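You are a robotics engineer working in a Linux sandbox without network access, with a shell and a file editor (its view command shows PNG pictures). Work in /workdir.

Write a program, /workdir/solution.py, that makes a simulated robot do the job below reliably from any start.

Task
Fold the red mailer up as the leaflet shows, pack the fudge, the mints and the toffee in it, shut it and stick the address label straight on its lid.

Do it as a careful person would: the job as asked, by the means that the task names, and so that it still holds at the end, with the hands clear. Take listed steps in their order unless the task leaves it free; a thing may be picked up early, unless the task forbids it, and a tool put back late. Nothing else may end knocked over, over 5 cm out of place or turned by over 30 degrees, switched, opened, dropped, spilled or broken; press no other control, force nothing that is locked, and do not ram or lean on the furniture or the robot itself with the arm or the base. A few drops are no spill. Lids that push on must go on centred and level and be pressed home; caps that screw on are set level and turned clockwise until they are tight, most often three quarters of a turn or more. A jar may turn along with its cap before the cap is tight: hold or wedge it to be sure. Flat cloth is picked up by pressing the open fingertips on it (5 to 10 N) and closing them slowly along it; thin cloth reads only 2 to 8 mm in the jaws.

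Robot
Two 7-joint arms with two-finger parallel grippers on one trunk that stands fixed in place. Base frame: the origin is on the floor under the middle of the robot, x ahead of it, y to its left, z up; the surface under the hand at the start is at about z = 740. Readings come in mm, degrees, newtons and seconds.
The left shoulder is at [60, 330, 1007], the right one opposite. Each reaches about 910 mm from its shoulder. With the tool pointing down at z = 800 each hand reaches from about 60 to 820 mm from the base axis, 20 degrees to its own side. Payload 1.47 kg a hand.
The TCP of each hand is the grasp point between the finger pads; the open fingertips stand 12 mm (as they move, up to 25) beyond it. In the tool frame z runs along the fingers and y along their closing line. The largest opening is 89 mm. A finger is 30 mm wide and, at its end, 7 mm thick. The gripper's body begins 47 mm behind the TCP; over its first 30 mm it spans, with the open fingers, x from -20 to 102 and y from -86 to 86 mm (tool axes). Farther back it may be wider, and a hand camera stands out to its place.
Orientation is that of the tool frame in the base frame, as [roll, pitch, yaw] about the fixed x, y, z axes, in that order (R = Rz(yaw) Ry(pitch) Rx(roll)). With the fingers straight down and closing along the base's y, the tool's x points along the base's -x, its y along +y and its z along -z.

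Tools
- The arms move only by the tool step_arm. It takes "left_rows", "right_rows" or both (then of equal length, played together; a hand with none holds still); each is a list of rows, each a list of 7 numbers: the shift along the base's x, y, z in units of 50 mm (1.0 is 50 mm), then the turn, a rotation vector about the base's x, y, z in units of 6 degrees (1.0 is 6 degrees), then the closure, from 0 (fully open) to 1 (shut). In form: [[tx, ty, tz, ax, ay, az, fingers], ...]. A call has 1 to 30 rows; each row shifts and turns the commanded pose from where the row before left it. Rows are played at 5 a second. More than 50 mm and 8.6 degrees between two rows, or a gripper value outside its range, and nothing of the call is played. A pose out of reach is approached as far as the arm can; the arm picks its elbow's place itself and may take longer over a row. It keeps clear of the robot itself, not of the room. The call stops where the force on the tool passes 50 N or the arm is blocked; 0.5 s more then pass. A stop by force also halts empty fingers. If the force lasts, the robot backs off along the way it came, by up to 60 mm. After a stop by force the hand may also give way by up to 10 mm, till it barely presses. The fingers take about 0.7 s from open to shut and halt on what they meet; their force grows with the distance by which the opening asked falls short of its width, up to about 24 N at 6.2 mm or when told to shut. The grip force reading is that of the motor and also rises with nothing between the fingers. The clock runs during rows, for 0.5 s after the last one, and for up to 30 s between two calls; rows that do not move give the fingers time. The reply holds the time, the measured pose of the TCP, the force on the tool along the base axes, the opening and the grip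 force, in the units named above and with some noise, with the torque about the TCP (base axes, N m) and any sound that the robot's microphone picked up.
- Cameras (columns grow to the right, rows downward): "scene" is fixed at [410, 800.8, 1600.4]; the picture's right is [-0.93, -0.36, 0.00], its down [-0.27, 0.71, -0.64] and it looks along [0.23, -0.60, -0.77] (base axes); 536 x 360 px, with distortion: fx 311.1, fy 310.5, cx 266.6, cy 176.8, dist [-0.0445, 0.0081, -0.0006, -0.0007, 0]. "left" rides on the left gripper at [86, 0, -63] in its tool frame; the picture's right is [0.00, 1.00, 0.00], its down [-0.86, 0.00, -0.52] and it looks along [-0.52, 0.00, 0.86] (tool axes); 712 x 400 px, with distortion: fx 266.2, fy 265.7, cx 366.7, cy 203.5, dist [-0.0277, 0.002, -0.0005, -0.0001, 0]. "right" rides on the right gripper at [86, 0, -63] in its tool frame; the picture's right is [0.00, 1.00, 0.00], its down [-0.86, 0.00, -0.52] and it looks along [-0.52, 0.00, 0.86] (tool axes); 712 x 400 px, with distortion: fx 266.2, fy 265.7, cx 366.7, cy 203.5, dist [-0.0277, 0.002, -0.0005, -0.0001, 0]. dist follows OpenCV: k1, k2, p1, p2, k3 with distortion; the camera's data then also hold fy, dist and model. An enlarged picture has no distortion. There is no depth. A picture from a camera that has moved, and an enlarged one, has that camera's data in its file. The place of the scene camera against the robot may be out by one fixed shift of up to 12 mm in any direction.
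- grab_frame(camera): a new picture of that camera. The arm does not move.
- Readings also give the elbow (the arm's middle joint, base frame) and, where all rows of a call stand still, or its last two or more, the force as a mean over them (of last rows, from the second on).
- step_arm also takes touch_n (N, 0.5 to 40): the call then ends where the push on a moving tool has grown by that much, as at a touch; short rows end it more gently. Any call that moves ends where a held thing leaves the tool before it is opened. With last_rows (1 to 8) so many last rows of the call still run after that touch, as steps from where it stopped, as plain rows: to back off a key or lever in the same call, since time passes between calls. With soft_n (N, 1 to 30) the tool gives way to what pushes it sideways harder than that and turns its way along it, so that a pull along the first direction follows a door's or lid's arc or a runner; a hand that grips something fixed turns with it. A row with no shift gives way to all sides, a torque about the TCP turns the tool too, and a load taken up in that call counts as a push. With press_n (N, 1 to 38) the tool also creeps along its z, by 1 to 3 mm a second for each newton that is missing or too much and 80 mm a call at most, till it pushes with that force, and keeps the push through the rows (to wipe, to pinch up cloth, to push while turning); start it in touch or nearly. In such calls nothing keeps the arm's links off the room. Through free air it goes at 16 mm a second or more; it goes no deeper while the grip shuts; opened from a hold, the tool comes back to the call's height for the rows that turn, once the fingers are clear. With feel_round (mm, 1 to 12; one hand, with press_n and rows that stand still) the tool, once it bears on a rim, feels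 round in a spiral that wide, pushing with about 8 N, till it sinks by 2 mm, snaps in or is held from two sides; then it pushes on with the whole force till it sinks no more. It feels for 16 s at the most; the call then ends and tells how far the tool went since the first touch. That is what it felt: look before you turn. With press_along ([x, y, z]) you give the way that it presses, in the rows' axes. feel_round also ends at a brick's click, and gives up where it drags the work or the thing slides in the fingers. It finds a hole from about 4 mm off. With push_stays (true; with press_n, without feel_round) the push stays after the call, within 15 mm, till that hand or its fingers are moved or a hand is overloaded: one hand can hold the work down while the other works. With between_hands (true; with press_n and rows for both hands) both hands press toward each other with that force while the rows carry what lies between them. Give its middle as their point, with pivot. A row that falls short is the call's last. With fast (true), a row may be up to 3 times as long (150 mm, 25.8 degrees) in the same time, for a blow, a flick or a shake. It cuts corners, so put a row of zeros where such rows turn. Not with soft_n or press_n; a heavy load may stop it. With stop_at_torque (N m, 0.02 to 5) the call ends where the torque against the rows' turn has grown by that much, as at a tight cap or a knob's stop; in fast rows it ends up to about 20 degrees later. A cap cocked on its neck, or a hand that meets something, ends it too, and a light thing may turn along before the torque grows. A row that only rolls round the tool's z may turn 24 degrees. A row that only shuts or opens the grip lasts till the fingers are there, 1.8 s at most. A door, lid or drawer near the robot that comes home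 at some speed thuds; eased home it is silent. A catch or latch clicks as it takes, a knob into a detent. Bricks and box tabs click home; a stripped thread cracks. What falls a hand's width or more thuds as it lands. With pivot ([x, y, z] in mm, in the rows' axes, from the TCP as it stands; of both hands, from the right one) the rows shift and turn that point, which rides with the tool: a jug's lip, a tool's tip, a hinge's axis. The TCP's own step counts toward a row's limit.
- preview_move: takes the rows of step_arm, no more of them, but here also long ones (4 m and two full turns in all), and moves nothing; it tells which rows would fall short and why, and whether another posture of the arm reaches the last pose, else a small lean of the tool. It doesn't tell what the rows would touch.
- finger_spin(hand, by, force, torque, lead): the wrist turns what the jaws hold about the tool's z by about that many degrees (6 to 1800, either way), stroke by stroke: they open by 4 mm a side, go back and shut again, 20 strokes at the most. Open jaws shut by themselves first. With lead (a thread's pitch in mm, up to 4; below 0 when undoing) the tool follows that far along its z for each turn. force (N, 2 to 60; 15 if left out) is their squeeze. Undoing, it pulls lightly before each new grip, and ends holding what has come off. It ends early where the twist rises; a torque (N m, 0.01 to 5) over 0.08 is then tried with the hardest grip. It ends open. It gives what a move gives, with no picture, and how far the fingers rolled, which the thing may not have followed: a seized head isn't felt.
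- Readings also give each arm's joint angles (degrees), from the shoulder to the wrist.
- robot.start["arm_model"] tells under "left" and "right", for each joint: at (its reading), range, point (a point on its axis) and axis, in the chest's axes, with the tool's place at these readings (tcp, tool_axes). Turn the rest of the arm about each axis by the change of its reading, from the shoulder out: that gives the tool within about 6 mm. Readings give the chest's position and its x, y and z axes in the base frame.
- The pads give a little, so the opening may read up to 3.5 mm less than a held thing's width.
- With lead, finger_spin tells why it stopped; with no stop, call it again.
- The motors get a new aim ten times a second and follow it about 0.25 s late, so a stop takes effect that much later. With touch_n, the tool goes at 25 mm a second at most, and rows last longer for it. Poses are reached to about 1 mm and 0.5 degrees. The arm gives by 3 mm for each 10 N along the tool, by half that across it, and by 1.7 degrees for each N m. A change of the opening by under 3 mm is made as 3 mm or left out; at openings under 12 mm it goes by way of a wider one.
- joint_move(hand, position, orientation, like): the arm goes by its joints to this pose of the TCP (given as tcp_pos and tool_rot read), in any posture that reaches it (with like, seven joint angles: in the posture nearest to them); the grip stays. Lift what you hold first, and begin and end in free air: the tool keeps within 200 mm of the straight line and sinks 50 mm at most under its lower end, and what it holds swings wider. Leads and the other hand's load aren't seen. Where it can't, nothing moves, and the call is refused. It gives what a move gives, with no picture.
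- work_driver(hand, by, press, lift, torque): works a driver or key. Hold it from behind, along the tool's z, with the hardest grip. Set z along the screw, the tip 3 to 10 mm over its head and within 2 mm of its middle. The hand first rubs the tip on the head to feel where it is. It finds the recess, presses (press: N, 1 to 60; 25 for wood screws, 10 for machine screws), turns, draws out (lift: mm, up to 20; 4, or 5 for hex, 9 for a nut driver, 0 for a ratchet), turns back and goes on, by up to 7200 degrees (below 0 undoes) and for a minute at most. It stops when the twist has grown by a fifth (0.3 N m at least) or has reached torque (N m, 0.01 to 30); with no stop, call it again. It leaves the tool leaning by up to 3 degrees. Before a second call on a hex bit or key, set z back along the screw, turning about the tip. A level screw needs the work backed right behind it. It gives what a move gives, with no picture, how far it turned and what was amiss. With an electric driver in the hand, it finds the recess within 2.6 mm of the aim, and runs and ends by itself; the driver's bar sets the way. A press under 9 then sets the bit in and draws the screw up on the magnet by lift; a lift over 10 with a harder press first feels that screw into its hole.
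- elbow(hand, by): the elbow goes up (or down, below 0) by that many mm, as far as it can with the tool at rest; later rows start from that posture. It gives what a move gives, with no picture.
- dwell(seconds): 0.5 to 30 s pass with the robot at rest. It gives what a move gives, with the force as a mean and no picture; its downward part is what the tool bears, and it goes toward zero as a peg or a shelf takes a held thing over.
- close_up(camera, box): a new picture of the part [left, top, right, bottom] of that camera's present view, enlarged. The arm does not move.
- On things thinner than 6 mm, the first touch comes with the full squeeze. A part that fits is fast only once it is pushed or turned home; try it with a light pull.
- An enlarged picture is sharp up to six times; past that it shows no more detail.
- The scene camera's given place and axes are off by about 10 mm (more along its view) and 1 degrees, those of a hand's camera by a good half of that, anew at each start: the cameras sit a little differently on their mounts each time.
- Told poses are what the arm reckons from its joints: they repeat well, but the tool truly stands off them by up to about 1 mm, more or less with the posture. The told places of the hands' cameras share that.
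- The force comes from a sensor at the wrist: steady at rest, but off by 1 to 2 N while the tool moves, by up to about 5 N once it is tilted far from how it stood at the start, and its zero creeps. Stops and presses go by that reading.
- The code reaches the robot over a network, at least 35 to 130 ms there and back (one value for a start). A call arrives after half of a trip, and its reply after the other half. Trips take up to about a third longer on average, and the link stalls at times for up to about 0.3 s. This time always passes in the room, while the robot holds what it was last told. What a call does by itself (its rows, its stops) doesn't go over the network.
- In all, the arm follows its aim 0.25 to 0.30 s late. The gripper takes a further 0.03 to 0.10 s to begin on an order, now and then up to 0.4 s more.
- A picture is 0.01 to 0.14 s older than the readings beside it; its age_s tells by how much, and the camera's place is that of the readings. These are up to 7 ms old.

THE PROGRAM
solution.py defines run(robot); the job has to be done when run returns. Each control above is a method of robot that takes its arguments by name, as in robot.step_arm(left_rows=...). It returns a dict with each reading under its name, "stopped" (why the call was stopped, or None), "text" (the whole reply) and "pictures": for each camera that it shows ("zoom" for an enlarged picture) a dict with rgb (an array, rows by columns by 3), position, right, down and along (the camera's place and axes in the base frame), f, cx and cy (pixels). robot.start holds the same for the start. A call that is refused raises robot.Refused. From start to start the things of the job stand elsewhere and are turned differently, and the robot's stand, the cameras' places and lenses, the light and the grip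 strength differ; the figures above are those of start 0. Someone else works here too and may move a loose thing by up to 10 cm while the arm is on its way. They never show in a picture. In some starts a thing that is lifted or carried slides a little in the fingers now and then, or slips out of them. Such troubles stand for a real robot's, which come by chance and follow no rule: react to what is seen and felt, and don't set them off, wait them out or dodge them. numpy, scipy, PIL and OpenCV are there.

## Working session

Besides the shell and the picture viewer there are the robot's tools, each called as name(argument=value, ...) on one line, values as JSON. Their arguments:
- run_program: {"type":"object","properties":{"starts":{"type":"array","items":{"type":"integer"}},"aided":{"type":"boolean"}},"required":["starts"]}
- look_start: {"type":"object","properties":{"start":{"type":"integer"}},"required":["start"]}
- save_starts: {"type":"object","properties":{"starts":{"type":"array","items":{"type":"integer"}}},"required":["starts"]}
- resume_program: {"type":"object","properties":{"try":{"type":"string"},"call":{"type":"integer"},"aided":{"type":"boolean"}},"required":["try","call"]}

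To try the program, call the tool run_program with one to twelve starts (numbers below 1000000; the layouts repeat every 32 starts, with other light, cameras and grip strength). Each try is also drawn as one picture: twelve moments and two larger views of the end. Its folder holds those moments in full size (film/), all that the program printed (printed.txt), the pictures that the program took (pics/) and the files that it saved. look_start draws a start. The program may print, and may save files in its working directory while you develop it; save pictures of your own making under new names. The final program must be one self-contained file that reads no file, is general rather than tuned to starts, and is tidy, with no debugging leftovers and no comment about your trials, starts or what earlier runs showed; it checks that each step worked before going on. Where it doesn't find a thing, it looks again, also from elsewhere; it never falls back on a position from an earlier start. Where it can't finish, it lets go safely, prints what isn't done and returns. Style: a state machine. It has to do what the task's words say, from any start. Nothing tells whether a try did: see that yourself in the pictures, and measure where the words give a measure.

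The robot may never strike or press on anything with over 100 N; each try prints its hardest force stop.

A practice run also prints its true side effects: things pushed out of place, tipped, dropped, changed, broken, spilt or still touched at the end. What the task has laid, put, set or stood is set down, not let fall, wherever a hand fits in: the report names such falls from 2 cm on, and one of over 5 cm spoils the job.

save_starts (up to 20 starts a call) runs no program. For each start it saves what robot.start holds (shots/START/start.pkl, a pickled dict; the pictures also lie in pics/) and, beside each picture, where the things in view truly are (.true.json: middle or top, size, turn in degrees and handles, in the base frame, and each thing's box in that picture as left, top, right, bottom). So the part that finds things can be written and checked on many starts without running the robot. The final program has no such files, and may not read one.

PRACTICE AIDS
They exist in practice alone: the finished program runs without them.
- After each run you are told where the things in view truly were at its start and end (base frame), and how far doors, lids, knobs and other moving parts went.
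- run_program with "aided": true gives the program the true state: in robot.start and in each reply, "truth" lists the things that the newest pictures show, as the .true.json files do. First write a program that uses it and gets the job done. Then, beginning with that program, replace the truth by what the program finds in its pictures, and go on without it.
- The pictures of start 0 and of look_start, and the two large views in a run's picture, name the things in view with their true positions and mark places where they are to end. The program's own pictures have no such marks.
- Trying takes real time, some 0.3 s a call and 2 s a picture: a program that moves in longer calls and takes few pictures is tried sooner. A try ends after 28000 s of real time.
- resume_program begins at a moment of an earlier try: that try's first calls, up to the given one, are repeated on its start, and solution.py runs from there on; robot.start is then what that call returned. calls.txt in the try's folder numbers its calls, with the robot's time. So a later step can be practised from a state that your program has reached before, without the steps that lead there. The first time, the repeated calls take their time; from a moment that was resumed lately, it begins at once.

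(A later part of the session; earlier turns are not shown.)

run_program(starts=[80,53,54,55,56,57,59,61,63], aided=true)

```text
start 80: the program ran to its end; ended at 1172 s after 519 calls; force stops 0; side effects: none; picture: runs/066_start80/film.png
truly, at the start (base frame, mm): red mailer middle [419.0, -148.0, 741.0], turned -72.0 degrees; fudge middle [394.0, 202.0, 749.0], turned -99.0 degrees; red mailer inside top [423.0, -147.0, 743.0], turned -72.0 degrees; mints middle [502.0, 236.0, 749.0], turned 74.0 degrees; toffee middle [326.0, -427.0, 749.0], turned 114.0 degrees; address label middle [422.0, -437.0, 810.0], turned -85.0 degrees; red mailer left back ear middle [463.0, -2.0, 741.0], turned to 0.0 degrees (shut 90.0, open 0.0); red mailer left inner wall middle [359.0, 39.0, 741.0], turned to 0.0 degrees (shut 90.0, open 0.0); red mailer left lid wing middle [552.0, 13.0, 741.0], turned to 0.0 degrees (shut 90.0, open 0.0); red mailer left wall top middle [369.0, 9.0, 741.0], turned to 0.0 degrees (shut 90.0, open 0.0); red mailer left outer wall middle [379.0, -22.0, 741.0], turned to -0.0 degrees (shut 90.0, open 0.0); red mailer back wall middle [503.0, -122.0, 741.0], turned to -0.0 degrees (shut 90.0, open 0.0); red mailer left front ear middle [298.0, -55.0, 741.0], turned to -0.0 degrees (shut 90.0, open 0.0); red mailer lid middle [585.0, -95.0, 741.0], turned to -0.0 degrees (shut 90.0, open 0.0); red mailer tuck flap middle [664.0, -70.0, 741.0], turned to -0.0 degrees (shut 90.0, open 0.0); red mailer front wall middle [335.0, -175.0, 741.0], turned to 0.0 degrees (shut 90.0, open 0.0)
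truly, at the end (base frame, mm): address label middle [458.0, -433.0, 810.0], turned -86.0 degrees; red mailer left wall top middle [426.0, 121.0, 800.0], turned to 88.6 degrees (shut 90.0, open 0.0); red mailer right wall top middle [432.0, -79.0, 800.0], turned to 90.4 degrees (shut 90.0, open 0.0); red mailer left outer wall middle [426.0, 124.0, 771.0], turned to 89.5 degrees (shut 90.0, open 0.0); red mailer left lid wing middle [426.0, 113.0, 776.0], turned to 90.1 degrees (shut 90.0, open 0.0); red mailer left inner wall middle [426.0, 117.0, 771.0], turned to 90.7 degrees (shut 90.0, open 0.0); label stand middle [442.0, -435.0, 775.0], turned -85.0 degrees; red mailer right outer wall middle [432.0, -83.0, 771.0], turned to 89.5 degrees (shut 90.0, open 0.0); red mailer right lid wing middle [432.0, -71.0, 776.0], turned to 89.5 degrees (shut 90.0, open 0.0); red mailer right inner wall middle [432.0, -76.0, 771.0], turned to 88.8 degrees (shut 90.0, open 0.0); red mailer lid middle [429.0, 21.0, 797.0], turned to 91.1 degrees (shut 90.0, open 0.0); red mailer front wall middle [369.0, 19.0, 770.0], turned to 89.2 degrees (shut 90.0, open 0.0); red mailer tuck flap middle [372.0, 19.0, 769.0], turned to 88.4 degrees (shut 90.0, open 0.0); red mailer back wall middle [487.0, 23.0, 771.0], turned to 91.2 degrees (shut 90.0, open 0.0); mailer leaflet middle [735.0, 240.0, 873.0], turned -80.0 degrees
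truly, parts that move: red mailer left back ear turns from 90 (shut) to 0 (open) degrees: 0 at the start, -37 to 170.3 on the way, 89.5 at the end; red mailer left inner wall turns from 90 (shut) to 0 (open) degrees: 0 at the start, 0 to 104.7 on the way, 90.7 at the end; red mailer left lid wing turns from 90 (shut) to 0 (open) degrees: 0 at the start, 0 to 172 on the way, 90.1 at the end; red mailer left wall top turns from 90 (shut) to 0 (open) degrees: 0 at the start, -0.5 to 89 on the way, 88.6 at the end; red mailer left outer wall turns from 90 (shut) to 0 (open) degrees: -0 at the start, -0.1 to 90.5 on the way, 89.5 at the end; red mailer back wall turns from 90 (shut) to 0 (open) degrees: -0 at the start, -0.8 to 152 on the way, 91.2 at the end; red mailer left front ear turns from 90 (shut) to 0 (open) degrees: -0 at the start, -76.7 to 172 on the way, 89.5 at the end; red mailer lid turns from 90 (shut) to 0 (open) degrees: -0 at the start, -0.8 to 91.1 on the way, 91.1 at the end
/44
83 157s crease_back
     met[94] (343,-2,-89) err(1,-0,1) back=85/85 Lbe=-15/-16 Rbe=-17/-16
102 207s crease_front
     met[87] (343,0,-92) err(0,0,0) front=85/85 Lfe=-37/-36 Rfe=-38/-36
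121 256s fold_ears
     met[80, 94] (436,21,-90) err(-0,-1,0) Rfe=90/90 Rbe=89/88
149 326s fold_ears
     met[95] (435,22,-89) err(-1,-1,1) Lfe=90/90 Lbe=89/88
172 385s fold_side
     met[89] (434,23,-89) err(0,0,0) Louter=90/90 Ltop=86/89 Linner=94/90
205 460s fold_side
     met[89] (435,23,-89) err(0,-0,0) Router=90/90 Rtop=86/91 Rinner=94/89
233 523s pack
     met[96] (435,23,-89) err(0,-0,0)
252 561s pack
263 579s pack
     met[96] (435,23,-89) err(0,-0,0)
287 623s pack
     met[96] (435,23,-89) err(0,-0,0)
306 660s fold_wing
     met[94] (438,23,-88) err(0,-0,1) Rwing=83/90
322 700s fold_wing
     met[91] (440,23,-88) err(-1,-0,0) Lwing=101/90
338 741s shut_lid
     met[82] (429,21,-88) err(-0,-0,0) front=90/89 back=90/91 lid=89/91 flap=74/88
358 792s stick_label
stick_label: the label has stayed on its stand
368 818s recover
     met[81] (429,21,-88) err(-0,-0,0)
374 830s stick_label
stick_label: the label has stayed on its stand
384 855s recover
     met[80] (429,20,-88) err(-0,-1,0)
390 865s stick_label
stick_label: the label has stayed on its stand
400 890s recover
     met[96] (429,21,-88) err(0,-0,0)
406 900s stick_label
stick_label: the label has stayed on its stand
416 926s recover
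     met[89] (429,21,-88) err(-0,-0,0)
422 936s stick_label
stick_label: a finger has met the label's stand
428 955s recover
     met[94] (429,20,-88) err(-0,-1,0)
434 965s stick_label
stick_label: a finger has met the label's stand
440 984s recover
     met[96] (429,21,-88) err(-0,-0,0)
446 994s stick_label
stick_label: a finger has met the label's stand
452 1013s recover
     met[88] (429,21,-88) err(-0,-0,0)
458 1023s stick_label
stick_label: a finger has met the label's stand
464 1042s recover
     met[86] (429,21,-88) err(-0,-0,0)
470 1052s stick_label
stick_label: a finger has met the label's stand
476 1072s recover
     met[97] (429,20,-88) err(-0,-1,0)
482 1082s stick_label
stick_label: a finger has met the label's stand
488 1101s recover
     met[96] (429,21,-88) err(-0,-0,0)
494 1111s stick_label
stick_label: a finger has met the label's stand
500 1130s recover
     met[96] (429,20,-88) err(-0,-1,0)
506 1140s stick_label
stick_label: a finger has met the label's stand
512 1159s recover
     met[97] (429,21,-88) err(-0,-0,0)
Not done: stick on the label
end 519 1171.5

start 53: the program ran to its end; ended at 825 s after 374 calls; force stops 0; side effects: none; picture: runs/066_start53/film.png
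truly, at the start (base frame, mm): red mailer middle [527.0, 19.0, 741.0], turned -88.0 degrees; fudge middle [460.0, 326.0, 749.0], turned 175.0 degrees; red mailer inside top [531.0, 19.0, 743.0], turned -88.0 degrees; mints middle [617.0, 324.0, 749.0], turned 162.0 degrees; toffee middle [424.0, -323.0, 749.0], turned -165.0 degrees; address label middle [570.0, -351.0, 810.0], turned -73.0 degrees; red mailer left inner wall middle [522.0, 215.0, 741.0], turned to 0.0 degrees (shut 90.0, open 0.0); red mailer left wall top middle [522.0, 184.0, 741.0], turned to 0.0 degrees (shut 90.0, open 0.0); red mailer left front ear middle [437.0, 142.0, 741.0], turned to -0.0 degrees (shut 90.0, open 0.0); red mailer left outer wall middle [523.0, 151.0, 741.0], turned to -0.0 degrees (shut 90.0, open 0.0); red mailer right front ear middle [443.0, -110.0, 741.0], turned to -0.0 degrees (shut 90.0, open 0.0); red mailer right wall top middle [531.0, -146.0, 741.0], turned to 0.0 degrees (shut 90.0, open 0.0); red mailer right outer wall middle [530.0, -114.0, 741.0], turned to -0.0 degrees (shut 90.0, open 0.0); red mailer right inner wall middle [532.0, -178.0, 741.0], turned to 0.0 degrees (shut 90.0, open 0.0); red mailer left back ear middle [610.0, 147.0, 741.0], turned to 0.0 degrees (shut 90.0, open 0.0); red mailer front wall middle [439.0, 16.0, 741.0], turned to 0.0 degrees (shut 90.0, open 0.0)
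truly, at the end (base frame, mm): address label middle [407.0, -19.0, 799.0], turned -90.0 degrees; red mailer right wall top middle [413.0, -102.0, 799.0], turned to 92.1 degrees (shut 90.0, open 0.0); red mailer left wall top middle [412.0, 99.0, 800.0], turned to 87.5 degrees (shut 90.0, open 0.0); red mailer right outer wall middle [413.0, -105.0, 771.0], turned to 89.5 degrees (shut 90.0, open 0.0); red mailer right lid wing middle [414.0, -94.0, 776.0], turned to 89.8 degrees (shut 90.0, open 0.0); red mailer left outer wall middle [412.0, 102.0, 771.0], turned to 89.5 degrees (shut 90.0, open 0.0); red mailer right inner wall middle [413.0, -98.0, 771.0], turned to 87.2 degrees (shut 90.0, open 0.0); red mailer left lid wing middle [413.0, 90.0, 776.0], turned to 90.2 degrees (shut 90.0, open 0.0); red mailer left inner wall middle [412.0, 95.0, 771.0], turned to 91.8 degrees (shut 90.0, open 0.0); label stand middle [578.0, -349.0, 775.0], turned -73.0 degrees; red mailer lid middle [414.0, -2.0, 797.0], turned to 91.5 degrees (shut 90.0, open 0.0); red mailer front wall middle [353.0, -2.0, 770.0], turned to 89.3 degrees (shut 90.0, open 0.0); red mailer back wall middle [471.0, -1.0, 771.0], turned to 90.8 degrees (shut 90.0, open 0.0)
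truly, parts that move: red mailer left inner wall turns from 90 (shut) to 0 (open) degrees: 0 at the start, 0 to 110 on the way, 91.8 at the end; red mailer left wall top turns from 90 (shut) to 0 (open) degrees: 0 at the start, 0 to 89 on the way, 87.5 at the end; red mailer left front ear turns from 90 (shut) to 0 (open) degrees: -0 at the start, -75 to 172 on the way, 89.5 at the end; red mailer left outer wall turns from 90 (shut) to 0 (open) degrees: -0 at the start, -0 to 90.4 on the way, 89.5 at the end; red mailer right front ear turns from 90 (shut) to 0 (open) degrees: -0 at the start, -75 to 172 on the way, 89.5 at the end; red mailer right wall top turns from 90 (shut) to 0 (open) degrees: 0 at the start, -0.5 to 94.9 on the way, 92.1 at the end; red mailer right outer wall turns from 90 (shut) to 0 (open) degrees: -0 at the start, -0.1 to 90.5 on the way, 89.5 at the end; red mailer right inner wall turns from 90 (shut) to 0 (open) degrees: 0 at the start, 0 to 99.6 on the way, 87.2 at the end
0 0s survey
9 10s clear_table
20 31s clear_table
31 49s clear_table
31 49s place_blank
     met[94, 97, 97, 96] (404,1,-90) err(1,-0,-0)
61 88s lift_lid
     met[87] (401,-0,-92) err(1,-0,0) back=42/43
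75 129s crease_back
     met[93] (393,0,-89) err(0,0,-0) back=85/85 Lbe=-16/-15 Rbe=-17/-15
90 168s crease_front
     met[93] (391,2,-92) err(1,0,-0) front=84/85 Lfe=-36/-35 Rfe=-35/-35
109 219s fold_ears
     met[80, 92] (414,0,-90) err(1,0,-0) Rfe=89/90 Rbe=89/88
135 283s fold_ears
     met[91] (415,-1,-90) err(1,-1,-0) Lfe=89/90 Lbe=89/87
158 348s fold_side
     met[85] (417,-2,-90) err(1,-1,-0) Louter=90/90 Ltop=86/88 Linner=94/92
198 437s fold_side
     met[92] (418,-2,-90) err(-0,-1,0) front=89/90 Router=90/90 Rtop=86/92 Rinner=94/87
227 501s pack
     met[93] (418,-2,-90) err(0,-1,0) back=90/89
246 540s pack
     met[93] (419,-1,-90) err(1,-0,0)
270 586s pack
     met[92] (418,-2,-90) err(0,-1,0)
289 625s fold_wing
     met[91] (421,-2,-89) err(1,-0,1) Rwing=75/90
305 666s fold_wing
     met[90] (424,-2,-89) err(1,0,-0) Lwing=90/90
321 707s shut_lid
     met[97] (414,-2,-90) err(0,-1,0) lid=89/91 flap=74/88
341 758s stick_label
     met[98] (414,-1,-90) err(1,1,-0)
370 818s check_label
     met[97] (413,-2,-90) err(0,0,0)
The mailer is packed, shut and labelled.
end 374 824.5

start 54: the program ran to its end; ended at 984 s after 461 calls; force stops 0; side effects: none; picture: runs/066_start54/film.png
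truly, at the start (base frame, mm): red mailer middle [420.0, -78.0, 741.0], turned -100.0 degrees; fudge middle [493.0, 241.0, 749.0], turned -95.0 degrees; red mailer inside top [424.0, -78.0, 743.0], turned -100.0 degrees; mints middle [580.0, 128.0, 749.0], turned 26.0 degrees; toffee middle [427.0, -437.0, 749.0], turned 97.0 degrees; address label middle [512.0, -435.0, 810.0], turned -88.0 degrees; label stand middle [521.0, -435.0, 775.0], turned -88.0 degrees; red mailer left outer wall middle [443.0, 53.0, 741.0], turned to -0.0 degrees (shut 90.0, open 0.0); red mailer left wall top middle [449.0, 85.0, 741.0], turned to 0.0 degrees (shut 90.0, open 0.0); red mailer left back ear middle [528.0, 31.0, 741.0], turned to 0.0 degrees (shut 90.0, open 0.0); red mailer left inner wall middle [455.0, 116.0, 741.0], turned to 0.0 degrees (shut 90.0, open 0.0); red mailer right inner wall middle [386.0, -271.0, 741.0], turned to 0.0 degrees (shut 90.0, open 0.0); red mailer left front ear middle [357.0, 62.0, 741.0], turned to -0.0 degrees (shut 90.0, open 0.0); red mailer right wall top middle [391.0, -240.0, 741.0], turned to 0.0 degrees (shut 90.0, open 0.0); red mailer right back ear middle [484.0, -217.0, 741.0], turned to 0.0 degrees (shut 90.0, open 0.0); red mailer right outer wall middle [397.0, -208.0, 741.0], turned to -0.0 degrees (shut 90.0, open 0.0)
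truly, at the end (base frame, mm): red mailer middle [415.0, 1.0, 741.0], turned -88.0 degrees; fudge middle [413.0, 37.0, 752.0], turned -178.0 degrees; red mailer inside top [419.0, 1.0, 743.0], turned -88.0 degrees; mints middle [574.0, 157.0, 749.0], turned -4.0 degrees; toffee middle [417.0, -36.0, 752.0], turned -178.0 degrees; address label middle [512.0, -435.0, 810.0], turned -88.0 degrees; red mailer left lid wing middle [471.0, 116.0, 858.0], turned to 0.0 degrees (shut 90.0, open 0.0); red mailer right lid wing middle [478.0, -111.0, 858.0], turned to 0.8 degrees (shut 90.0, open 0.0); red mailer tuck flap middle [475.0, 2.0, 940.0], turned to 0.3 degrees (shut 90.0, open 0.0); red mailer left wall top middle [412.0, 101.0, 799.0], turned to 91.3 degrees (shut 90.0, open 0.0); red mailer right wall top middle [418.0, -100.0, 800.0], turned to 90.3 degrees (shut 90.0, open 0.0); red mailer left outer wall middle [412.0, 104.0, 771.0], turned to 89.5 degrees (shut 90.0, open 0.0); red mailer right outer wall middle [418.0, -103.0, 771.0], turned to 89.5 degrees (shut 90.0, open 0.0); red mailer right front ear middle [385.0, -101.0, 769.0], turned to 89.5 degrees (shut 90.0, open 0.0); red mailer left inner wall middle [412.0, 97.0, 771.0], turned to 88.0 degrees (shut 90.0, open 0.0); red mailer right inner wall middle [418.0, -96.0, 771.0], turned to 89.0 degrees (shut 90.0, open 0.0)
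truly, parts that move: red mailer left outer wall turns from 90 (shut) to 0 (open) degrees: -0 at the start, -0 to 90.6 on the way, 89.5 at the end; red mailer left wall top turns from 90 (shut) to 0 (open) degrees: 0 at the start, 0 to 91.4 on the way, 91.3 at the end; red mailer left back ear turns from 90 (shut) to 0 (open) degrees: 0 at the start, -55.4 to 172 on the way, 89.5 at the end; red mailer left inner wall turns from 90 (shut) to 0 (open) degrees: 0 at the start, 0 to 101.5 on the way, 88 at the end; red mailer right inner wall turns from 90 (shut) to 0 (open) degrees: 0 at the start, 0 to 110 on the way, 89 at the end; red mailer left front ear turns from 90 (shut) to 0 (open) degrees: -0 at the start, -76.1 to 172 on the way, 89.5 at the end; red mailer right wall top turns from 90 (shut) to 0 (open) degrees: 0 at the start, -0.5 to 96.6 on the way, 90.3 at the end; red mailer right back ear turns from 90 (shut) to 0 (open) degrees: 0 at the start, -55.4 to 168.6 on the way, 89.5 at the end
0 0s survey
11 16s clear_table
22 41s clear_table
22 41s place_blank
     met[77, 77, 75, 75] (357,-2,-92) err(-0,0,0)
54 85s lift_lid
     met[83] (356,-3,-93) err(0,0,0) back=43/44
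70 130s crease_back
     met[74] (351,-2,-91) err(-0,-0,0) back=89/90 Lbe=-33/-31 Rbe=-30/-31
86 168s crease_front
     met[73] (350,-3,-88) err(0,-0,-0) front=85/85 Lfe=-36/-36 Rfe=-36/-36
105 220s fold_ears
     met[82, 79] (415,1,-90) err(-0,-0,0) Rfe=90/91 Rbe=89/88
133 289s fold_ears
     met[70] (414,1,-89) err(-0,-0,1) Lfe=90/90 Lbe=20/89
156 349s fold_ears
     met[75] (412,1,-89) err(0,0,0) Lbe=90/94
179 410s fold_side
     met[62] (412,0,-89) err(0,-1,0) front=89/90 Louter=90/90 Ltop=86/91 Linner=94/88
207 472s fold_side
     met[72] (416,0,-88) err(1,-1,-0) Router=90/90 Rtop=86/90 Rinner=94/89
242 548s pack
pack: the fudge isn't in the mailer
257 579s recover
     met[65] (415,-0,-88) err(-0,-0,0)
263 590s pack
     met[66] (415,-0,-88) err(0,-0,0)
272 612s pack
283 627s pack
294 642s pack
     met[69] (415,-0,-88) err(0,-1,0)
316 686s pack
pack: a thing isn't to be found
326 707s recover
     met[66] (415,-0,-88) err(-0,-1,0)
332 719s pack
pack: a thing isn't to be found
342 737s recover
     met[66] (415,-0,-88) err(-0,-1,0)
348 749s pack
pack: a thing isn't to be found
358 770s recover
     met[67] (415,-0,-88) err(0,-1,0)
364 782s pack
pack: a thing isn't to be found
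374 804s recover
     met[65] (415,-0,-88) err(-0,-1,0)
380 815s pack
pack: a thing isn't to be found
390 835s recover
     met[67] (415,0,-88) err(0,-1,0)
396 846s pack
pack: a thing isn't to be found
406 868s recover
     met[66] (415,-0,-88) err(0,-1,0)
412 880s pack
pack: a thing isn't to be found
422 902s recover
     met[64] (415,-0,-88) err(-0,-1,0)
428 915s pack
pack: a thing isn't to be found
438 937s recover
     met[67] (415,-0,-88) err(0,-1,0)
444 948s pack
pack: a thing isn't to be found
454 970s recover
     met[68] (415,-0,-88) err(0,-1,0)
Not done: pack the sweets, fold the wings, shut the lid, stick on the label
end 461 984.2

start 55: the program ran to its end; ended at 827 s after 367 calls; force stops 0; side effects: none; picture: runs/066_start55/film.png
truly, at the start (base frame, mm): red mailer middle [492.0, -5.0, 741.0], turned -111.0 degrees; fudge middle [643.0, 236.0, 749.0], turned 138.0 degrees; red mailer inside top [495.0, -7.0, 743.0], turned -111.0 degrees; mints middle [507.0, 342.0, 749.0], turned 106.0 degrees; toffee middle [469.0, -346.0, 749.0], turned -105.0 degrees; address label middle [638.0, -324.0, 810.0], turned -109.0 degrees; red mailer left front ear middle [455.0, 143.0, 741.0], turned to -0.0 degrees (shut 90.0, open 0.0); red mailer left inner wall middle [562.0, 178.0, 741.0], turned to 0.0 degrees (shut 90.0, open 0.0); red mailer left wall top middle [550.0, 149.0, 741.0], turned to 0.0 degrees (shut 90.0, open 0.0); red mailer left outer wall middle [539.0, 118.0, 741.0], turned to -0.0 degrees (shut 90.0, open 0.0); red mailer front wall middle [409.0, 26.0, 741.0], turned to 0.0 degrees (shut 90.0, open 0.0); red mailer left back ear middle [617.0, 81.0, 741.0], turned to 0.0 degrees (shut 90.0, open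 0.0); red mailer right inner wall middle [421.0, -189.0, 741.0], turned to 0.0 degrees (shut 90.0, open 0.0); red mailer right wall top middle [433.0, -160.0, 741.0], turned to 0.0 degrees (shut 90.0, open 0.0); red mailer right outer wall middle [444.0, -129.0, 741.0], turned to -0.0 degrees (shut 90.0, open 0.0); red mailer right front ear middle [366.0, -92.0, 741.0], turned to -0.0 degrees (shut 90.0, open 0.0)
truly, at the end (base frame, mm): address label middle [389.0, -22.0, 799.0], turned -87.0 degrees; red mailer right wall top middle [391.0, -103.0, 800.0], turned to 90.4 degrees (shut 90.0, open 0.0); red mailer left wall top middle [380.0, 98.0, 800.0], turned to 90.0 degrees (shut 90.0, open 0.0); red mailer right outer wall middle [392.0, -106.0, 771.0], turned to 89.5 degrees (shut 90.0, open 0.0); red mailer right lid wing middle [391.0, -94.0, 776.0], turned to 90.1 degrees (shut 90.0, open 0.0); red mailer left outer wall middle [380.0, 101.0, 771.0], turned to 89.5 degrees (shut 90.0, open 0.0); red mailer right inner wall middle [391.0, -99.0, 771.0], turned to 88.9 degrees (shut 90.0, open 0.0); red mailer left lid wing middle [381.0, 89.0, 776.0], turned to 90.0 degrees (shut 90.0, open 0.0); red mailer left inner wall middle [381.0, 94.0, 771.0], turned to 89.3 degrees (shut 90.0, open 0.0); red mailer lid middle [387.0, -2.0, 797.0], turned to 91.5 degrees (shut 90.0, open 0.0); label stand middle [647.0, -327.0, 775.0], turned -109.0 degrees; red mailer back wall middle [444.0, 1.0, 771.0], turned to 90.8 degrees (shut 90.0, open 0.0); red mailer front wall middle [327.0, -6.0, 770.0], turned to 89.3 degrees (shut 90.0, open 0.0); red mailer tuck flap middle [330.0, -6.0, 769.0], turned to 88.0 degrees (shut 90.0, open 0.0)
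truly, parts that move: red mailer left front ear turns from 90 (shut) to 0 (open) degrees: -0 at the start, -76.7 to 172 on the way, 89.5 at the end; red mailer left inner wall turns from 90 (shut) to 0 (open) degrees: 0 at the start, 0 to 102.4 on the way, 89.3 at the end; red mailer left wall top turns from 90 (shut) to 0 (open) degrees: 0 at the start, 0 to 90.4 on the way, 90 at the end; red mailer left outer wall turns from 90 (shut) to 0 (open) degrees: -0 at the start, -0 to 90.5 on the way, 89.5 at the end; red mailer front wall turns from 90 (shut) to 0 (open) degrees: 0 at the start, -4.9 to 160.8 on the way, 89.3 at the end; red mailer left back ear turns from 90 (shut) to 0 (open) degrees: 0 at the start, -51.5 to 169.7 on the way, 89.5 at the end; red mailer right inner wall turns from 90 (shut) to 0 (open) degrees: 0 at the start, 0 to 110.2 on the way, 88.9 at the end; red mailer right wall top turns from 90 (shut) to 0 (open) degrees: 0 at the start, -0.6 to 96 on the way, 90.4 at the end
0 0s survey
9 10s clear_table
9 10s place_blank
     met[100, 99, 99, 99, 100] (404,-0,-92) err(-0,1,0)
48 69s lift_lid
     met[91] (401,-0,-92) err(0,1,1) back=43/44
62 111s crease_back
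     met[98] (396,1,-91) err(-0,0,0) back=89/89 Lbe=-28/-28 Rbe=-29/-28
82 164s crease_front
     met[95] (393,-1,-88) err(0,-0,0) front=85/85 Lfe=-37/-36 Rfe=-37/-36
103 220s fold_ears
     met[96] (394,-1,-87) err(0,1,1) Rfe=90/91 Rbe=89/87
126 282s fold_ears
     met[92] (395,-1,-87) err(1,-0,-0) Lfe=90/90 Lbe=90/88
149 343s fold_side
     met[88] (395,-1,-87) err(-0,-1,-0) Louter=90/90 Ltop=86/90 Linner=94/89
177 407s fold_side
     met[88] (399,-0,-86) err(1,-0,-0) Router=90/90 Rtop=86/91 Rinner=94/89
212 484s pack
     met[88] (399,-1,-86) err(1,0,-0)
230 522s pack
     met[87] (399,-0,-86) err(1,-0,-0)
252 567s pack
pack: the fingers haven't got the mints
259 580s recover
     met[87] (399,-0,-86) err(1,-0,-0)
263 587s pack
     met[86] (399,-0,-86) err(1,-0,-0)
282 625s fold_wing
     met[85] (399,-0,-86) err(0,-0,0) Rwing=90/90
298 666s fold_wing
     met[83] (403,0,-85) err(0,0,1) Lwing=93/90
314 708s shut_lid
     met[95] (394,-1,-85) err(0,0,1) front=91/89 lid=89/91 flap=77/88
334 760s stick_label
     met[98] (394,-1,-86) err(8,1,1)
363 820s check_label
     met[98] (386,-2,-87) err(0,-0,0)
The mailer is packed, shut and labelled.
end 367 827.1

start 56: the program ran to its end; ended at 771 s after 351 calls; force stops 0; side effects: none; picture: runs/066_start56/film.png
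truly, at the start (base frame, mm): red mailer middle [588.0, 4.0, 741.0], turned -87.0 degrees; fudge middle [600.0, 343.0, 749.0], turned 98.0 degrees; red mailer inside top [592.0, 4.0, 743.0], turned -87.0 degrees; mints middle [815.0, 242.0, 749.0], turned 176.0 degrees; toffee middle [566.0, -326.0, 749.0], turned 50.0 degrees; address label middle [692.0, -392.0, 810.0], turned -90.0 degrees; red mailer right front ear middle [508.0, -127.0, 741.0], turned to -0.0 degrees (shut 90.0, open 0.0); red mailer right inner wall middle [599.0, -193.0, 741.0], turned to 0.0 degrees (shut 90.0, open 0.0); red mailer right wall top middle [597.0, -161.0, 741.0], turned to 0.0 degrees (shut 90.0, open 0.0); red mailer right outer wall middle [595.0, -129.0, 741.0], turned to -0.0 degrees (shut 90.0, open 0.0); red mailer left front ear middle [495.0, 125.0, 741.0], turned to -0.0 degrees (shut 90.0, open 0.0); red mailer left inner wall middle [578.0, 200.0, 741.0], turned to 0.0 degrees (shut 90.0, open 0.0); red mailer left wall top middle [580.0, 168.0, 741.0], turned to 0.0 degrees (shut 90.0, open 0.0); red mailer left outer wall middle [581.0, 136.0, 741.0], turned to -0.0 degrees (shut 90.0, open 0.0); red mailer front wall middle [501.0, -1.0, 741.0], turned to 0.0 degrees (shut 90.0, open 0.0); red mailer right back ear middle [682.0, -118.0, 741.0], turned to 0.0 degrees (shut 90.0, open 0.0)
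truly, at the end (base frame, mm): red mailer middle [559.0, 9.0, 741.0], turned -92.0 degrees; fudge middle [564.0, 71.0, 752.0], turned -2.0 degrees; red mailer inside top [563.0, 9.0, 743.0], turned -92.0 degrees; mints middle [561.0, 10.0, 752.0], turned 179.0 degrees; toffee middle [560.0, -51.0, 752.0], turned 178.0 degrees; address label middle [692.0, -392.0, 810.0], turned -90.0 degrees; red mailer right back ear middle [588.0, -92.0, 769.0], turned to 89.5 degrees (shut 90.0, open 0.0); red mailer right wall top middle [556.0, -91.0, 799.0], turned to 90.8 degrees (shut 90.0, open 0.0); red mailer back wall middle [617.0, 7.0, 771.0], turned to 91.2 degrees (shut 90.0, open 0.0); red mailer right lid wing middle [556.0, -83.0, 776.0], turned to 89.4 degrees (shut 90.0, open 0.0); red mailer right inner wall middle [556.0, -87.0, 771.0], turned to 88.5 degrees (shut 90.0, open 0.0); red mailer right outer wall middle [556.0, -94.0, 771.0], turned to 89.5 degrees (shut 90.0, open 0.0); red mailer lid middle [559.0, 9.0, 797.0], turned to 91.1 degrees (shut 90.0, open 0.0); red mailer right front ear middle [522.0, -90.0, 770.0], turned to 89.5 degrees (shut 90.0, open 0.0); red mailer tuck flap middle [503.0, 11.0, 769.0], turned to 88.5 degrees (shut 90.0, open 0.0); red mailer front wall middle [500.0, 11.0, 770.0], turned to 89.2 degrees (shut 90.0, open 0.0)
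truly, parts that move: red mailer right front ear turns from 90 (shut) to 0 (open) degrees: -0 at the start, -70.5 to 172 on the way, 89.5 at the end; red mailer right inner wall turns from 90 (shut) to 0 (open) degrees: 0 at the start, 0 to 100.6 on the way, 88.5 at the end; red mailer right wall top turns from 90 (shut) to 0 (open) degrees: 0 at the start, 0 to 94.8 on the way, 90.8 at the end; red mailer right outer wall turns from 90 (shut) to 0 (open) degrees: -0 at the start, -0 to 90.5 on the way, 89.5 at the end; red mailer left front ear turns from 90 (shut) to 0 (open) degrees: -0 at the start, -70.5 to 172 on the way, 89.5 at the end; red mailer left inner wall turns from 90 (shut) to 0 (open) degrees: 0 at the start, 0 to 110.2 on the way, 90.4 at the end; red mailer left wall top turns from 90 (shut) to 0 (open) degrees: 0 at the start, -0.5 to 94.5 on the way, 88.9 at the end; red mailer left outer wall turns from 90 (shut) to 0 (open) degrees: -0 at the start, -0.3 to 90.4 on the way, 89.5 at the end
0 0s survey
9 9s clear_table
20 31s clear_table
20 31s place_blank
     met[98, 99, 99] (551,-0,-89) err(-0,-0,0)
41 58s lift_lid
     met[91] (548,-1,-90) err(-0,1,-0) back=43/43 lid=2/9
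55 99s crease_back
     met[90] (539,-2,-94) err(-0,0,0) back=88/88 lid=1/1 Lbe=-22/-22 Rbe=-22/-22
71 138s crease_front
     met[92] (528,-2,-90) err(0,0,-0) front=83/84 Lfe=-14/-33 Rfe=-33/-33
90 190s fold_ears
     met[81, 89] (561,10,-90) err(0,0,-0) Rfe=90/90 Rbe=90/89
116 256s fold_ears
     met[85] (561,11,-90) err(0,1,-0) Lfe=91/90 Lbe=90/87
139 318s fold_side
     met[88] (565,10,-91) err(0,0,-0) front=88/90 Louter=90/90 Ltop=86/89 Linner=94/90
174 394s fold_side
     met[86] (568,10,-91) err(1,1,-0) Router=90/90 Rtop=86/91 Rinner=94/88
202 460s pack
     met[87] (567,9,-91) err(-0,0,-0)
219 498s pack
230 514s pack
     met[83] (567,9,-91) err(0,0,-0)
252 558s pack
263 575s pack
     met[86] (567,9,-91) err(-0,0,-0)
282 614s fold_wing
     met[80] (568,9,-91) err(-0,-0,-0) Rwing=107/90
298 658s fold_wing
     met[73] (571,9,-91) err(-0,-0,-0) Lwing=104/90
314 701s shut_lid
shut_lid: a pose is out of reach
333 754s recover
recover: a pose is out of reach
335 756s recover
recover: a pose is out of reach
337 759s recover
recover: a pose is out of reach
338 760s recover
recover: a pose is out of reach
339 761s recover
recover: a pose is out of reach
340 762s recover
recover: a pose is out of reach
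341 763s recover
recover: a pose is out of reach
342 763s recover
recover: a pose is out of reach
343 764s recover
recover: a pose is out of reach
344 765s recover
recover: a pose is out of reach
345 766s recover
recover: a pose is out of reach
346 767s recover
recover: a pose is out of reach
347 768s recover
recover: a pose is out of reach
348 768s recover
recover: a pose is out of reach
349 769s recover
recover: a pose is out of reach
finish: a pose is out of reach
Not done: shut the lid, stick on the label
end 351 770.9

start 57: the program ran to its end; ended at 896 s after 388 calls; force stops 0; side effects: none; picture: runs/066_start57/film.png
truly, at the start (base frame, mm): red mailer middle [547.0, 3.0, 741.0], turned -116.0 degrees; fudge middle [442.0, 393.0, 749.0], turned 92.0 degrees; red mailer inside top [551.0, 1.0, 743.0], turned -116.0 degrees; mints middle [529.0, 274.0, 749.0], turned 135.0 degrees; toffee middle [547.0, -337.0, 749.0], turned 38.0 degrees; address label middle [725.0, -295.0, 810.0], turned -124.0 degrees; red mailer right inner wall middle [462.0, -174.0, 741.0], turned to 0.0 degrees (shut 90.0, open 0.0); red mailer right wall top middle [475.0, -146.0, 741.0], turned to 0.0 degrees (shut 90.0, open 0.0); red mailer right outer wall middle [490.0, -116.0, 741.0], turned to -0.0 degrees (shut 90.0, open 0.0); red mailer right front ear middle [414.0, -73.0, 741.0], turned to -0.0 degrees (shut 90.0, open 0.0); red mailer right back ear middle [570.0, -148.0, 741.0], turned to 0.0 degrees (shut 90.0, open 0.0); red mailer left front ear middle [524.0, 154.0, 741.0], turned to -0.0 degrees (shut 90.0, open 0.0); red mailer front wall middle [468.0, 41.0, 741.0], turned to 0.0 degrees (shut 90.0, open 0.0); red mailer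 right lid wing middle [656.0, -176.0, 741.0], turned to 0.0 degrees (shut 90.0, open 0.0); red mailer left outer wall middle [605.0, 122.0, 741.0], turned to -0.0 degrees (shut 90.0, open 0.0); red mailer left wall top middle [619.0, 151.0, 741.0], turned to 0.0 degrees (shut 90.0, open 0.0)
truly, at the end (base frame, mm): address label middle [457.0, -21.0, 799.0], turned -88.0 degrees; red mailer left wall top middle [454.0, 100.0, 799.0], turned to 90.7 degrees (shut 90.0, open 0.0); red mailer right wall top middle [463.0, -100.0, 799.0], turned to 91.0 degrees (shut 90.0, open 0.0); red mailer left outer wall middle [454.0, 103.0, 771.0], turned to 89.5 degrees (shut 90.0, open 0.0); red mailer right outer wall middle [463.0, -103.0, 771.0], turned to 89.5 degrees (shut 90.0, open 0.0); red mailer left lid wing middle [455.0, 92.0, 776.0], turned to 90.4 degrees (shut 90.0, open 0.0); red mailer right lid wing middle [463.0, -92.0, 776.0], turned to 90.2 degrees (shut 90.0, open 0.0); red mailer left inner wall middle [454.0, 96.0, 771.0], turned to 88.6 degrees (shut 90.0, open 0.0); red mailer right inner wall middle [462.0, -96.0, 771.0], turned to 88.3 degrees (shut 90.0, open 0.0); red mailer lid middle [459.0, 0.0, 797.0], turned to 91.5 degrees (shut 90.0, open 0.0); red mailer front wall middle [399.0, -2.0, 770.0], turned to 89.4 degrees (shut 90.0, open 0.0); red mailer tuck flap middle [402.0, -2.0, 769.0], turned to 88.0 degrees (shut 90.0, open 0.0); red mailer back wall middle [517.0, 2.0, 771.0], turned to 90.8 degrees (shut 90.0, open 0.0)
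truly, parts that move: red mailer right inner wall turns from 90 (shut) to 0 (open) degrees: 0 at the start, 0 to 98.4 on the way, 88.3 at the end; red mailer right wall top turns from 90 (shut) to 0 (open) degrees: 0 at the start, 0 to 95.9 on the way, 91 at the end; red mailer right outer wall turns from 90 (shut) to 0 (open) degrees: -0 at the start, -0 to 90.4 on the way, 89.5 at the end; red mailer right front ear turns from 90 (shut) to 0 (open) degrees: -0 at the start, -75.3 to 172 on the way, 89.5 at the end; red mailer right back ear turns from 90 (shut) to 0 (open) degrees: 0 at the start, -52.1 to 172 on the way, 89.5 at the end; red mailer left front ear turns from 90 (shut) to 0 (open) degrees: -0 at the start, -75.3 to 172 on the way, 89.5 at the end; red mailer front wall turns from 90 (shut) to 0 (open) degrees: 0 at the start, -4.8 to 160.4 on the way, 89.4 at the end; red mailer right lid wing turns from 90 (shut) to 0 (open) degrees: 0 at the start, 0 to 172 on the way, 90.2 at the end
0 0s survey
9 10s clear_table
20 32s clear_table
20 32s place_blank
     met[95, 97, 98, 97, 99, 99] (453,1,-91) err(0,-0,0)
68 101s lift_lid
     met[88] (452,2,-89) err(-0,-0,1) back=43/44 lid=1/9
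82 144s crease_back
     met[97] (445,1,-92) err(0,-0,0) back=90/90 lid=1/1 Lbe=-29/-30 Rbe=-31/-30
98 185s crease_front
     met[96] (439,-0,-89) err(1,-0,0) front=85/86 Lfe=-36/-36 Rfe=-36/-36
117 238s fold_ears
     met[82, 96] (465,1,-89) err(0,-1,1) Rfe=90/90 Rbe=89/90
143 306s fold_ears
     met[94] (466,1,-89) err(0,-1,0) Lfe=16/91 Lbe=90/89
166 369s fold_ears
     met[94] (466,2,-88) err(0,-1,1) Lfe=89/95 Lbe=90/94
189 432s fold_side
     met[91] (467,2,-88) err(-0,-1,0) Lfe=89/90 Louter=90/90 Ltop=86/91 Linner=94/88
217 497s fold_side
     met[90] (468,3,-88) err(1,-1,0) Router=90/90 Rtop=86/91 Rinner=94/88
245 565s pack
     met[97] (467,3,-88) err(0,-1,0)
262 603s pack
     met[96] (468,3,-87) err(1,-1,1)
285 649s pack
     met[95] (467,3,-88) err(0,-1,0)
303 686s fold_wing
     met[96] (469,4,-87) err(1,-0,-0) Rwing=83/90
319 729s fold_wing
     met[94] (469,3,-87) err(0,-0,0) Lwing=95/90
335 771s shut_lid
     met[98] (461,1,-87) err(-0,-0,1) front=91/89 lid=89/91 flap=74/88
355 826s stick_label
     met[98] (459,1,-88) err(1,1,0)
384 889s check_label
     met[91] (459,-0,-87) err(1,-0,1)
The mailer is packed, shut and labelled.
end 388 895.5

start 59: the program ran to its end; ended at 850 s after 385 calls; force stops 0; side effects: none; picture: runs/066_start59/film.png
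truly, at the start (base frame, mm): red mailer middle [445.0, 1.0, 741.0], turned -77.0 degrees; fudge middle [385.0, 447.0, 749.0], turned -145.0 degrees; red mailer inside top [449.0, 2.0, 743.0], turned -77.0 degrees; mints middle [565.0, 292.0, 749.0], turned -162.0 degrees; toffee middle [434.0, -274.0, 749.0], turned -71.0 degrees; address label middle [606.0, -236.0, 810.0], turned -128.0 degrees; red mailer left inner wall middle [400.0, 193.0, 741.0], turned to 0.0 degrees (shut 90.0, open 0.0); red mailer left back ear middle [501.0, 144.0, 741.0], turned to 0.0 degrees (shut 90.0, open 0.0); red mailer left wall top middle [407.0, 162.0, 741.0], turned to 0.0 degrees (shut 90.0, open 0.0); red mailer left lid wing middle [590.0, 152.0, 741.0], turned to 0.0 degrees (shut 90.0, open 0.0); red mailer left outer wall middle [415.0, 130.0, 741.0], turned to -0.0 degrees (shut 90.0, open 0.0); red mailer right front ear middle [389.0, -141.0, 741.0], turned to -0.0 degrees (shut 90.0, open 0.0); red mailer right outer wall middle [475.0, -128.0, 741.0], turned to -0.0 degrees (shut 90.0, open 0.0); red mailer front wall middle [359.0, -19.0, 741.0], turned to 0.0 degrees (shut 90.0, open 0.0); mailer leaflet middle [758.0, 481.0, 873.0], turned -97.0 degrees; red mailer right wall top middle [482.0, -159.0, 741.0], turned to 0.0 degrees (shut 90.0, open 0.0)
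truly, at the end (base frame, mm): address label middle [356.0, -21.0, 799.0], turned -90.0 degrees; red mailer right wall top middle [357.0, -103.0, 800.0], turned to 90.1 degrees (shut 90.0, open 0.0); red mailer left wall top middle [355.0, 97.0, 800.0], turned to 87.8 degrees (shut 90.0, open 0.0); red mailer right outer wall middle [357.0, -106.0, 771.0], turned to 89.5 degrees (shut 90.0, open 0.0); red mailer right lid wing middle [357.0, -95.0, 776.0], turned to 90.2 degrees (shut 90.0, open 0.0); red mailer right inner wall middle [357.0, -99.0, 771.0], turned to 89.2 degrees (shut 90.0, open 0.0); red mailer left outer wall middle [355.0, 101.0, 771.0], turned to 89.5 degrees (shut 90.0, open 0.0); red mailer left lid wing middle [355.0, 89.0, 776.0], turned to 90.1 degrees (shut 90.0, open 0.0); red mailer left inner wall middle [355.0, 93.0, 771.0], turned to 91.4 degrees (shut 90.0, open 0.0); label stand middle [613.0, -242.0, 775.0], turned -128.0 degrees; red mailer lid middle [357.0, -3.0, 797.0], turned to 91.5 degrees (shut 90.0, open 0.0); red mailer back wall middle [414.0, -2.0, 771.0], turned to 90.8 degrees (shut 90.0, open 0.0); red mailer front wall middle [296.0, -3.0, 770.0], turned to 89.3 degrees (shut 90.0, open 0.0)
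truly, parts that move: red mailer left inner wall turns from 90 (shut) to 0 (open) degrees: 0 at the start, 0 to 105.1 on the way, 91.4 at the end; red mailer left back ear turns from 90 (shut) to 0 (open) degrees: 0 at the start, -38.1 to 165.2 on the way, 89.5 at the end; red mailer left wall top turns from 90 (shut) to 0 (open) degrees: 0 at the start, 0 to 88.1 on the way, 87.8 at the end; red mailer left lid wing turns from 90 (shut) to 0 (open) degrees: 0 at the start, 0 to 172 on the way, 90.1 at the end; red mailer left outer wall turns from 90 (shut) to 0 (open) degrees: -0 at the start, -0 to 90.4 on the way, 89.5 at the end; red mailer right front ear turns from 90 (shut) to 0 (open) degrees: -0 at the start, -76.8 to 172 on the way, 89.5 at the end; red mailer right outer wall turns from 90 (shut) to 0 (open) degrees: -0 at the start, -0.1 to 90.5 on the way, 89.5 at the end; red mailer front wall turns from 90 (shut) to 0 (open) degrees: 0 at the start, -4.9 to 160.8 on the way, 89.3 at the end
0 0s survey
9 10s clear_table
20 33s clear_table
20 33s place_blank
     met[93, 95, 96, 96] (352,0,-90) err(0,1,-1)
50 74s lift_lid
     met[89] (349,-2,-91) err(0,0,-0) back=42/43
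64 115s crease_back
     met[95] (342,0,-89) err(-0,1,-0) back=86/86 Lbe=-18/-17 Rbe=-19/-17
83 166s crease_front
     met[93] (341,2,-92) err(1,1,-1) front=85/86 Lfe=-36/-36 Rfe=-36/-36
104 219s fold_ears
     met[82, 92] (362,2,-90) err(0,2,-0) Rfe=89/90 Rbe=89/88
134 292s fold_ears
     met[90] (364,0,-91) err(1,1,0) Lfe=90/90 Lbe=89/86
161 360s fold_side
     met[89] (364,-0,-91) err(-0,2,0) Louter=90/90 Ltop=86/88 Linner=94/91
189 424s fold_side
     met[91] (367,-1,-90) err(0,0,-0) Router=90/90 Rtop=86/90 Rinner=94/89
226 503s pack
     met[93] (367,-1,-90) err(-0,0,-0)
245 542s pack
     met[92] (367,-1,-90) err(0,0,-0)
269 586s pack
pack: the fingers don't get round the mints
275 600s recover
     met[93] (367,-1,-90) err(0,0,-0)
281 610s pack
     met[92] (367,-1,-90) err(-0,0,-0)
302 651s fold_wing
     met[94] (368,-1,-90) err(0,1,-0) Rwing=90/90
318 691s fold_wing
     met[91] (372,-1,-90) err(1,1,-0) Lwing=95/90
334 734s shut_lid
     met[98] (359,-2,-90) err(0,0,-0) front=90/89 back=91/91 lid=89/91 flap=74/88
352 783s stick_label
     met[98] (359,-1,-90) err(3,2,-0)
381 843s check_label
     met[98] (356,-3,-90) err(0,0,0)
The mailer is packed, shut and labelled.
end 385 849.6

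start 61: the program ran to its end; ended at 796 s after 362 calls; force stops 0; side effects: none; picture: runs/066_start61/film.png
truly, at the start (base frame, mm): red mailer middle [552.0, 17.0, 741.0], turned -114.0 degrees; fudge middle [554.0, 448.0, 749.0], turned 11.0 degrees; red mailer inside top [556.0, 15.0, 743.0], turned -114.0 degrees; mints middle [546.0, 286.0, 749.0], turned 6.0 degrees; toffee middle [577.0, -352.0, 749.0], turned -12.0 degrees; address label middle [803.0, -319.0, 810.0], turned -129.0 degrees; red mailer left inner wall middle [631.0, 197.0, 741.0], turned to 0.0 degrees (shut 90.0, open 0.0); red mailer left front ear middle [524.0, 167.0, 741.0], turned to -0.0 degrees (shut 90.0, open 0.0); red mailer left wall top middle [619.0, 168.0, 741.0], turned to 0.0 degrees (shut 90.0, open 0.0); red mailer left outer wall middle [605.0, 138.0, 741.0], turned to -0.0 degrees (shut 90.0, open 0.0); red mailer right front ear middle [422.0, -63.0, 741.0], turned to -0.0 degrees (shut 90.0, open 0.0); red mailer right inner wall middle [473.0, -163.0, 741.0], turned to 0.0 degrees (shut 90.0, open 0.0); red mailer right wall top middle [485.0, -134.0, 741.0], turned to 0.0 degrees (shut 90.0, open 0.0); red mailer right outer wall middle [499.0, -104.0, 741.0], turned to -0.0 degrees (shut 90.0, open 0.0); red mailer left back ear middle [682.0, 97.0, 741.0], turned to 0.0 degrees (shut 90.0, open 0.0); mailer leaflet middle [884.0, 416.0, 873.0], turned -71.0 degrees
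truly, at the end (base frame, mm): address label middle [501.0, -22.0, 799.0], turned -87.0 degrees; red mailer left wall top middle [494.0, 101.0, 800.0], turned to 90.4 degrees (shut 90.0, open 0.0); red mailer right wall top middle [505.0, -99.0, 799.0], turned to 90.9 degrees (shut 90.0, open 0.0); red mailer left outer wall middle [494.0, 104.0, 771.0], turned to 89.5 degrees (shut 90.0, open 0.0); red mailer left lid wing middle [495.0, 93.0, 776.0], turned to 90.1 degrees (shut 90.0, open 0.0); red mailer left inner wall middle [494.0, 97.0, 771.0], turned to 88.9 degrees (shut 90.0, open 0.0); red mailer right outer wall middle [505.0, -103.0, 771.0], turned to 89.5 degrees (shut 90.0, open 0.0); red mailer right lid wing middle [505.0, -91.0, 776.0], turned to 89.8 degrees (shut 90.0, open 0.0); red mailer right inner wall middle [504.0, -95.0, 771.0], turned to 88.4 degrees (shut 90.0, open 0.0); red mailer lid middle [500.0, 1.0, 797.0], turned to 91.5 degrees (shut 90.0, open 0.0); red mailer front wall middle [440.0, -2.0, 770.0], turned to 89.3 degrees (shut 90.0, open 0.0); red mailer tuck flap middle [443.0, -2.0, 769.0], turned to 88.0 degrees (shut 90.0, open 0.0); red mailer back wall middle [558.0, 4.0, 771.0], turned to 90.8 degrees (shut 90.0, open 0.0)
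truly, parts that move: red mailer left inner wall turns from 90 (shut) to 0 (open) degrees: 0 at the start, 0 to 101.1 on the way, 88.9 at the end; red mailer left front ear turns from 90 (shut) to 0 (open) degrees: -0 at the start, -75.8 to 172 on the way, 89.5 at the end; red mailer left wall top turns from 90 (shut) to 0 (open) degrees: 0 at the start, -0.5 to 90.6 on the way, 90.4 at the end; red mailer left outer wall turns from 90 (shut) to 0 (open) degrees: -0 at the start, -0.3 to 90.5 on the way, 89.5 at the end; red mailer right front ear turns from 90 (shut) to 0 (open) degrees: -0 at the start, -75.8 to 172 on the way, 89.5 at the end; red mailer right inner wall turns from 90 (shut) to 0 (open) degrees: 0 at the start, 0 to 99.4 on the way, 88.4 at the end; red mailer right wall top turns from 90 (shut) to 0 (open) degrees: 0 at the start, 0 to 94.7 on the way, 90.9 at the end; red mailer right outer wall turns from 90 (shut) to 0 (open) degrees: -0 at the start, -0 to 90.5 on the way, 89.5 at the end
0 0s survey
9 10s clear_table
20 31s clear_table
20 31s place_blank
     met[94, 97, 97, 97, 95] (501,-0,-91) err(-0,-1,0)
59 83s lift_lid
     met[91] (500,-1,-92) err(0,-1,0) back=44/44
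75 127s crease_back
     met[97] (490,-1,-95) err(1,-1,1) back=88/88 Lbe=-21/-21 Rbe=-21/-21
91 168s crease_front
     met[94] (481,-1,-92) err(1,-1,0) front=85/85 Lfe=-35/-36 Rfe=-36/-36
110 218s fold_ears
     met[84, 94] (512,0,-90) err(-0,-1,0) Rfe=90/90 Rbe=89/89
136 281s fold_ears
     met[94] (511,1,-89) err(0,-0,0) Lfe=89/90 Lbe=90/88
159 342s fold_side
     met[90] (511,2,-88) err(-0,-0,1) front=90/90 Louter=90/90 Ltop=86/91 Linner=94/89
187 405s fold_side
     met[85] (512,2,-88) err(2,-0,-0) Router=90/90 Rtop=86/91 Rinner=94/88
215 469s pack
     met[91] (511,1,-88) err(-0,-1,0)
234 508s pack
     met[91] (511,1,-88) err(-0,-1,0)
258 554s pack
     met[91] (511,1,-88) err(-0,-1,0)
277 591s fold_wing
     met[90] (511,2,-87) err(-0,-1,1) Rwing=96/90
293 633s fold_wing
     met[87] (512,1,-87) err(-0,-1,0) Lwing=97/90
309 676s shut_lid
     met[96] (503,-0,-86) err(0,-1,1) lid=90/91 flap=88/88
327 723s stick_label
     met[98] (503,-1,-87) err(4,-2,0)
358 789s check_label
     met[96] (500,0,-86) err(1,-1,1)
The mailer is packed, shut and labelled.
end 362 795.5

start 63: the program ran to its end; ended at 787 s after 355 calls; force stops 0; side effects: none; picture: runs/066_start63/film.png
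truly, at the start (base frame, mm): red mailer middle [462.0, 13.0, 741.0], turned -79.0 degrees; fudge middle [426.0, 293.0, 749.0], turned -80.0 degrees; red mailer inside top [466.0, 13.0, 743.0], turned -79.0 degrees; mints middle [535.0, 274.0, 749.0], turned 73.0 degrees; toffee middle [407.0, -407.0, 749.0], turned 100.0 degrees; address label middle [657.0, -375.0, 810.0], turned -113.0 degrees; red mailer left wall top middle [432.0, 175.0, 741.0], turned to 0.0 degrees (shut 90.0, open 0.0); red mailer left outer wall middle [438.0, 143.0, 741.0], turned to -0.0 degrees (shut 90.0, open 0.0); red mailer left inner wall middle [426.0, 206.0, 741.0], turned to 0.0 degrees (shut 90.0, open 0.0); red mailer left front ear middle [354.0, 121.0, 741.0], turned to -0.0 degrees (shut 90.0, open 0.0); red mailer left back ear middle [524.0, 152.0, 741.0], turned to 0.0 degrees (shut 90.0, open 0.0); red mailer right front ear middle [400.0, -127.0, 741.0], turned to -0.0 degrees (shut 90.0, open 0.0); red mailer right wall top middle [492.0, -149.0, 741.0], turned to 0.0 degrees (shut 90.0, open 0.0); red mailer right inner wall middle [498.0, -181.0, 741.0], turned to 0.0 degrees (shut 90.0, open 0.0); red mailer right outer wall middle [486.0, -118.0, 741.0], turned to -0.0 degrees (shut 90.0, open 0.0); red mailer front wall middle [376.0, -3.0, 741.0], turned to 0.0 degrees (shut 90.0, open 0.0)
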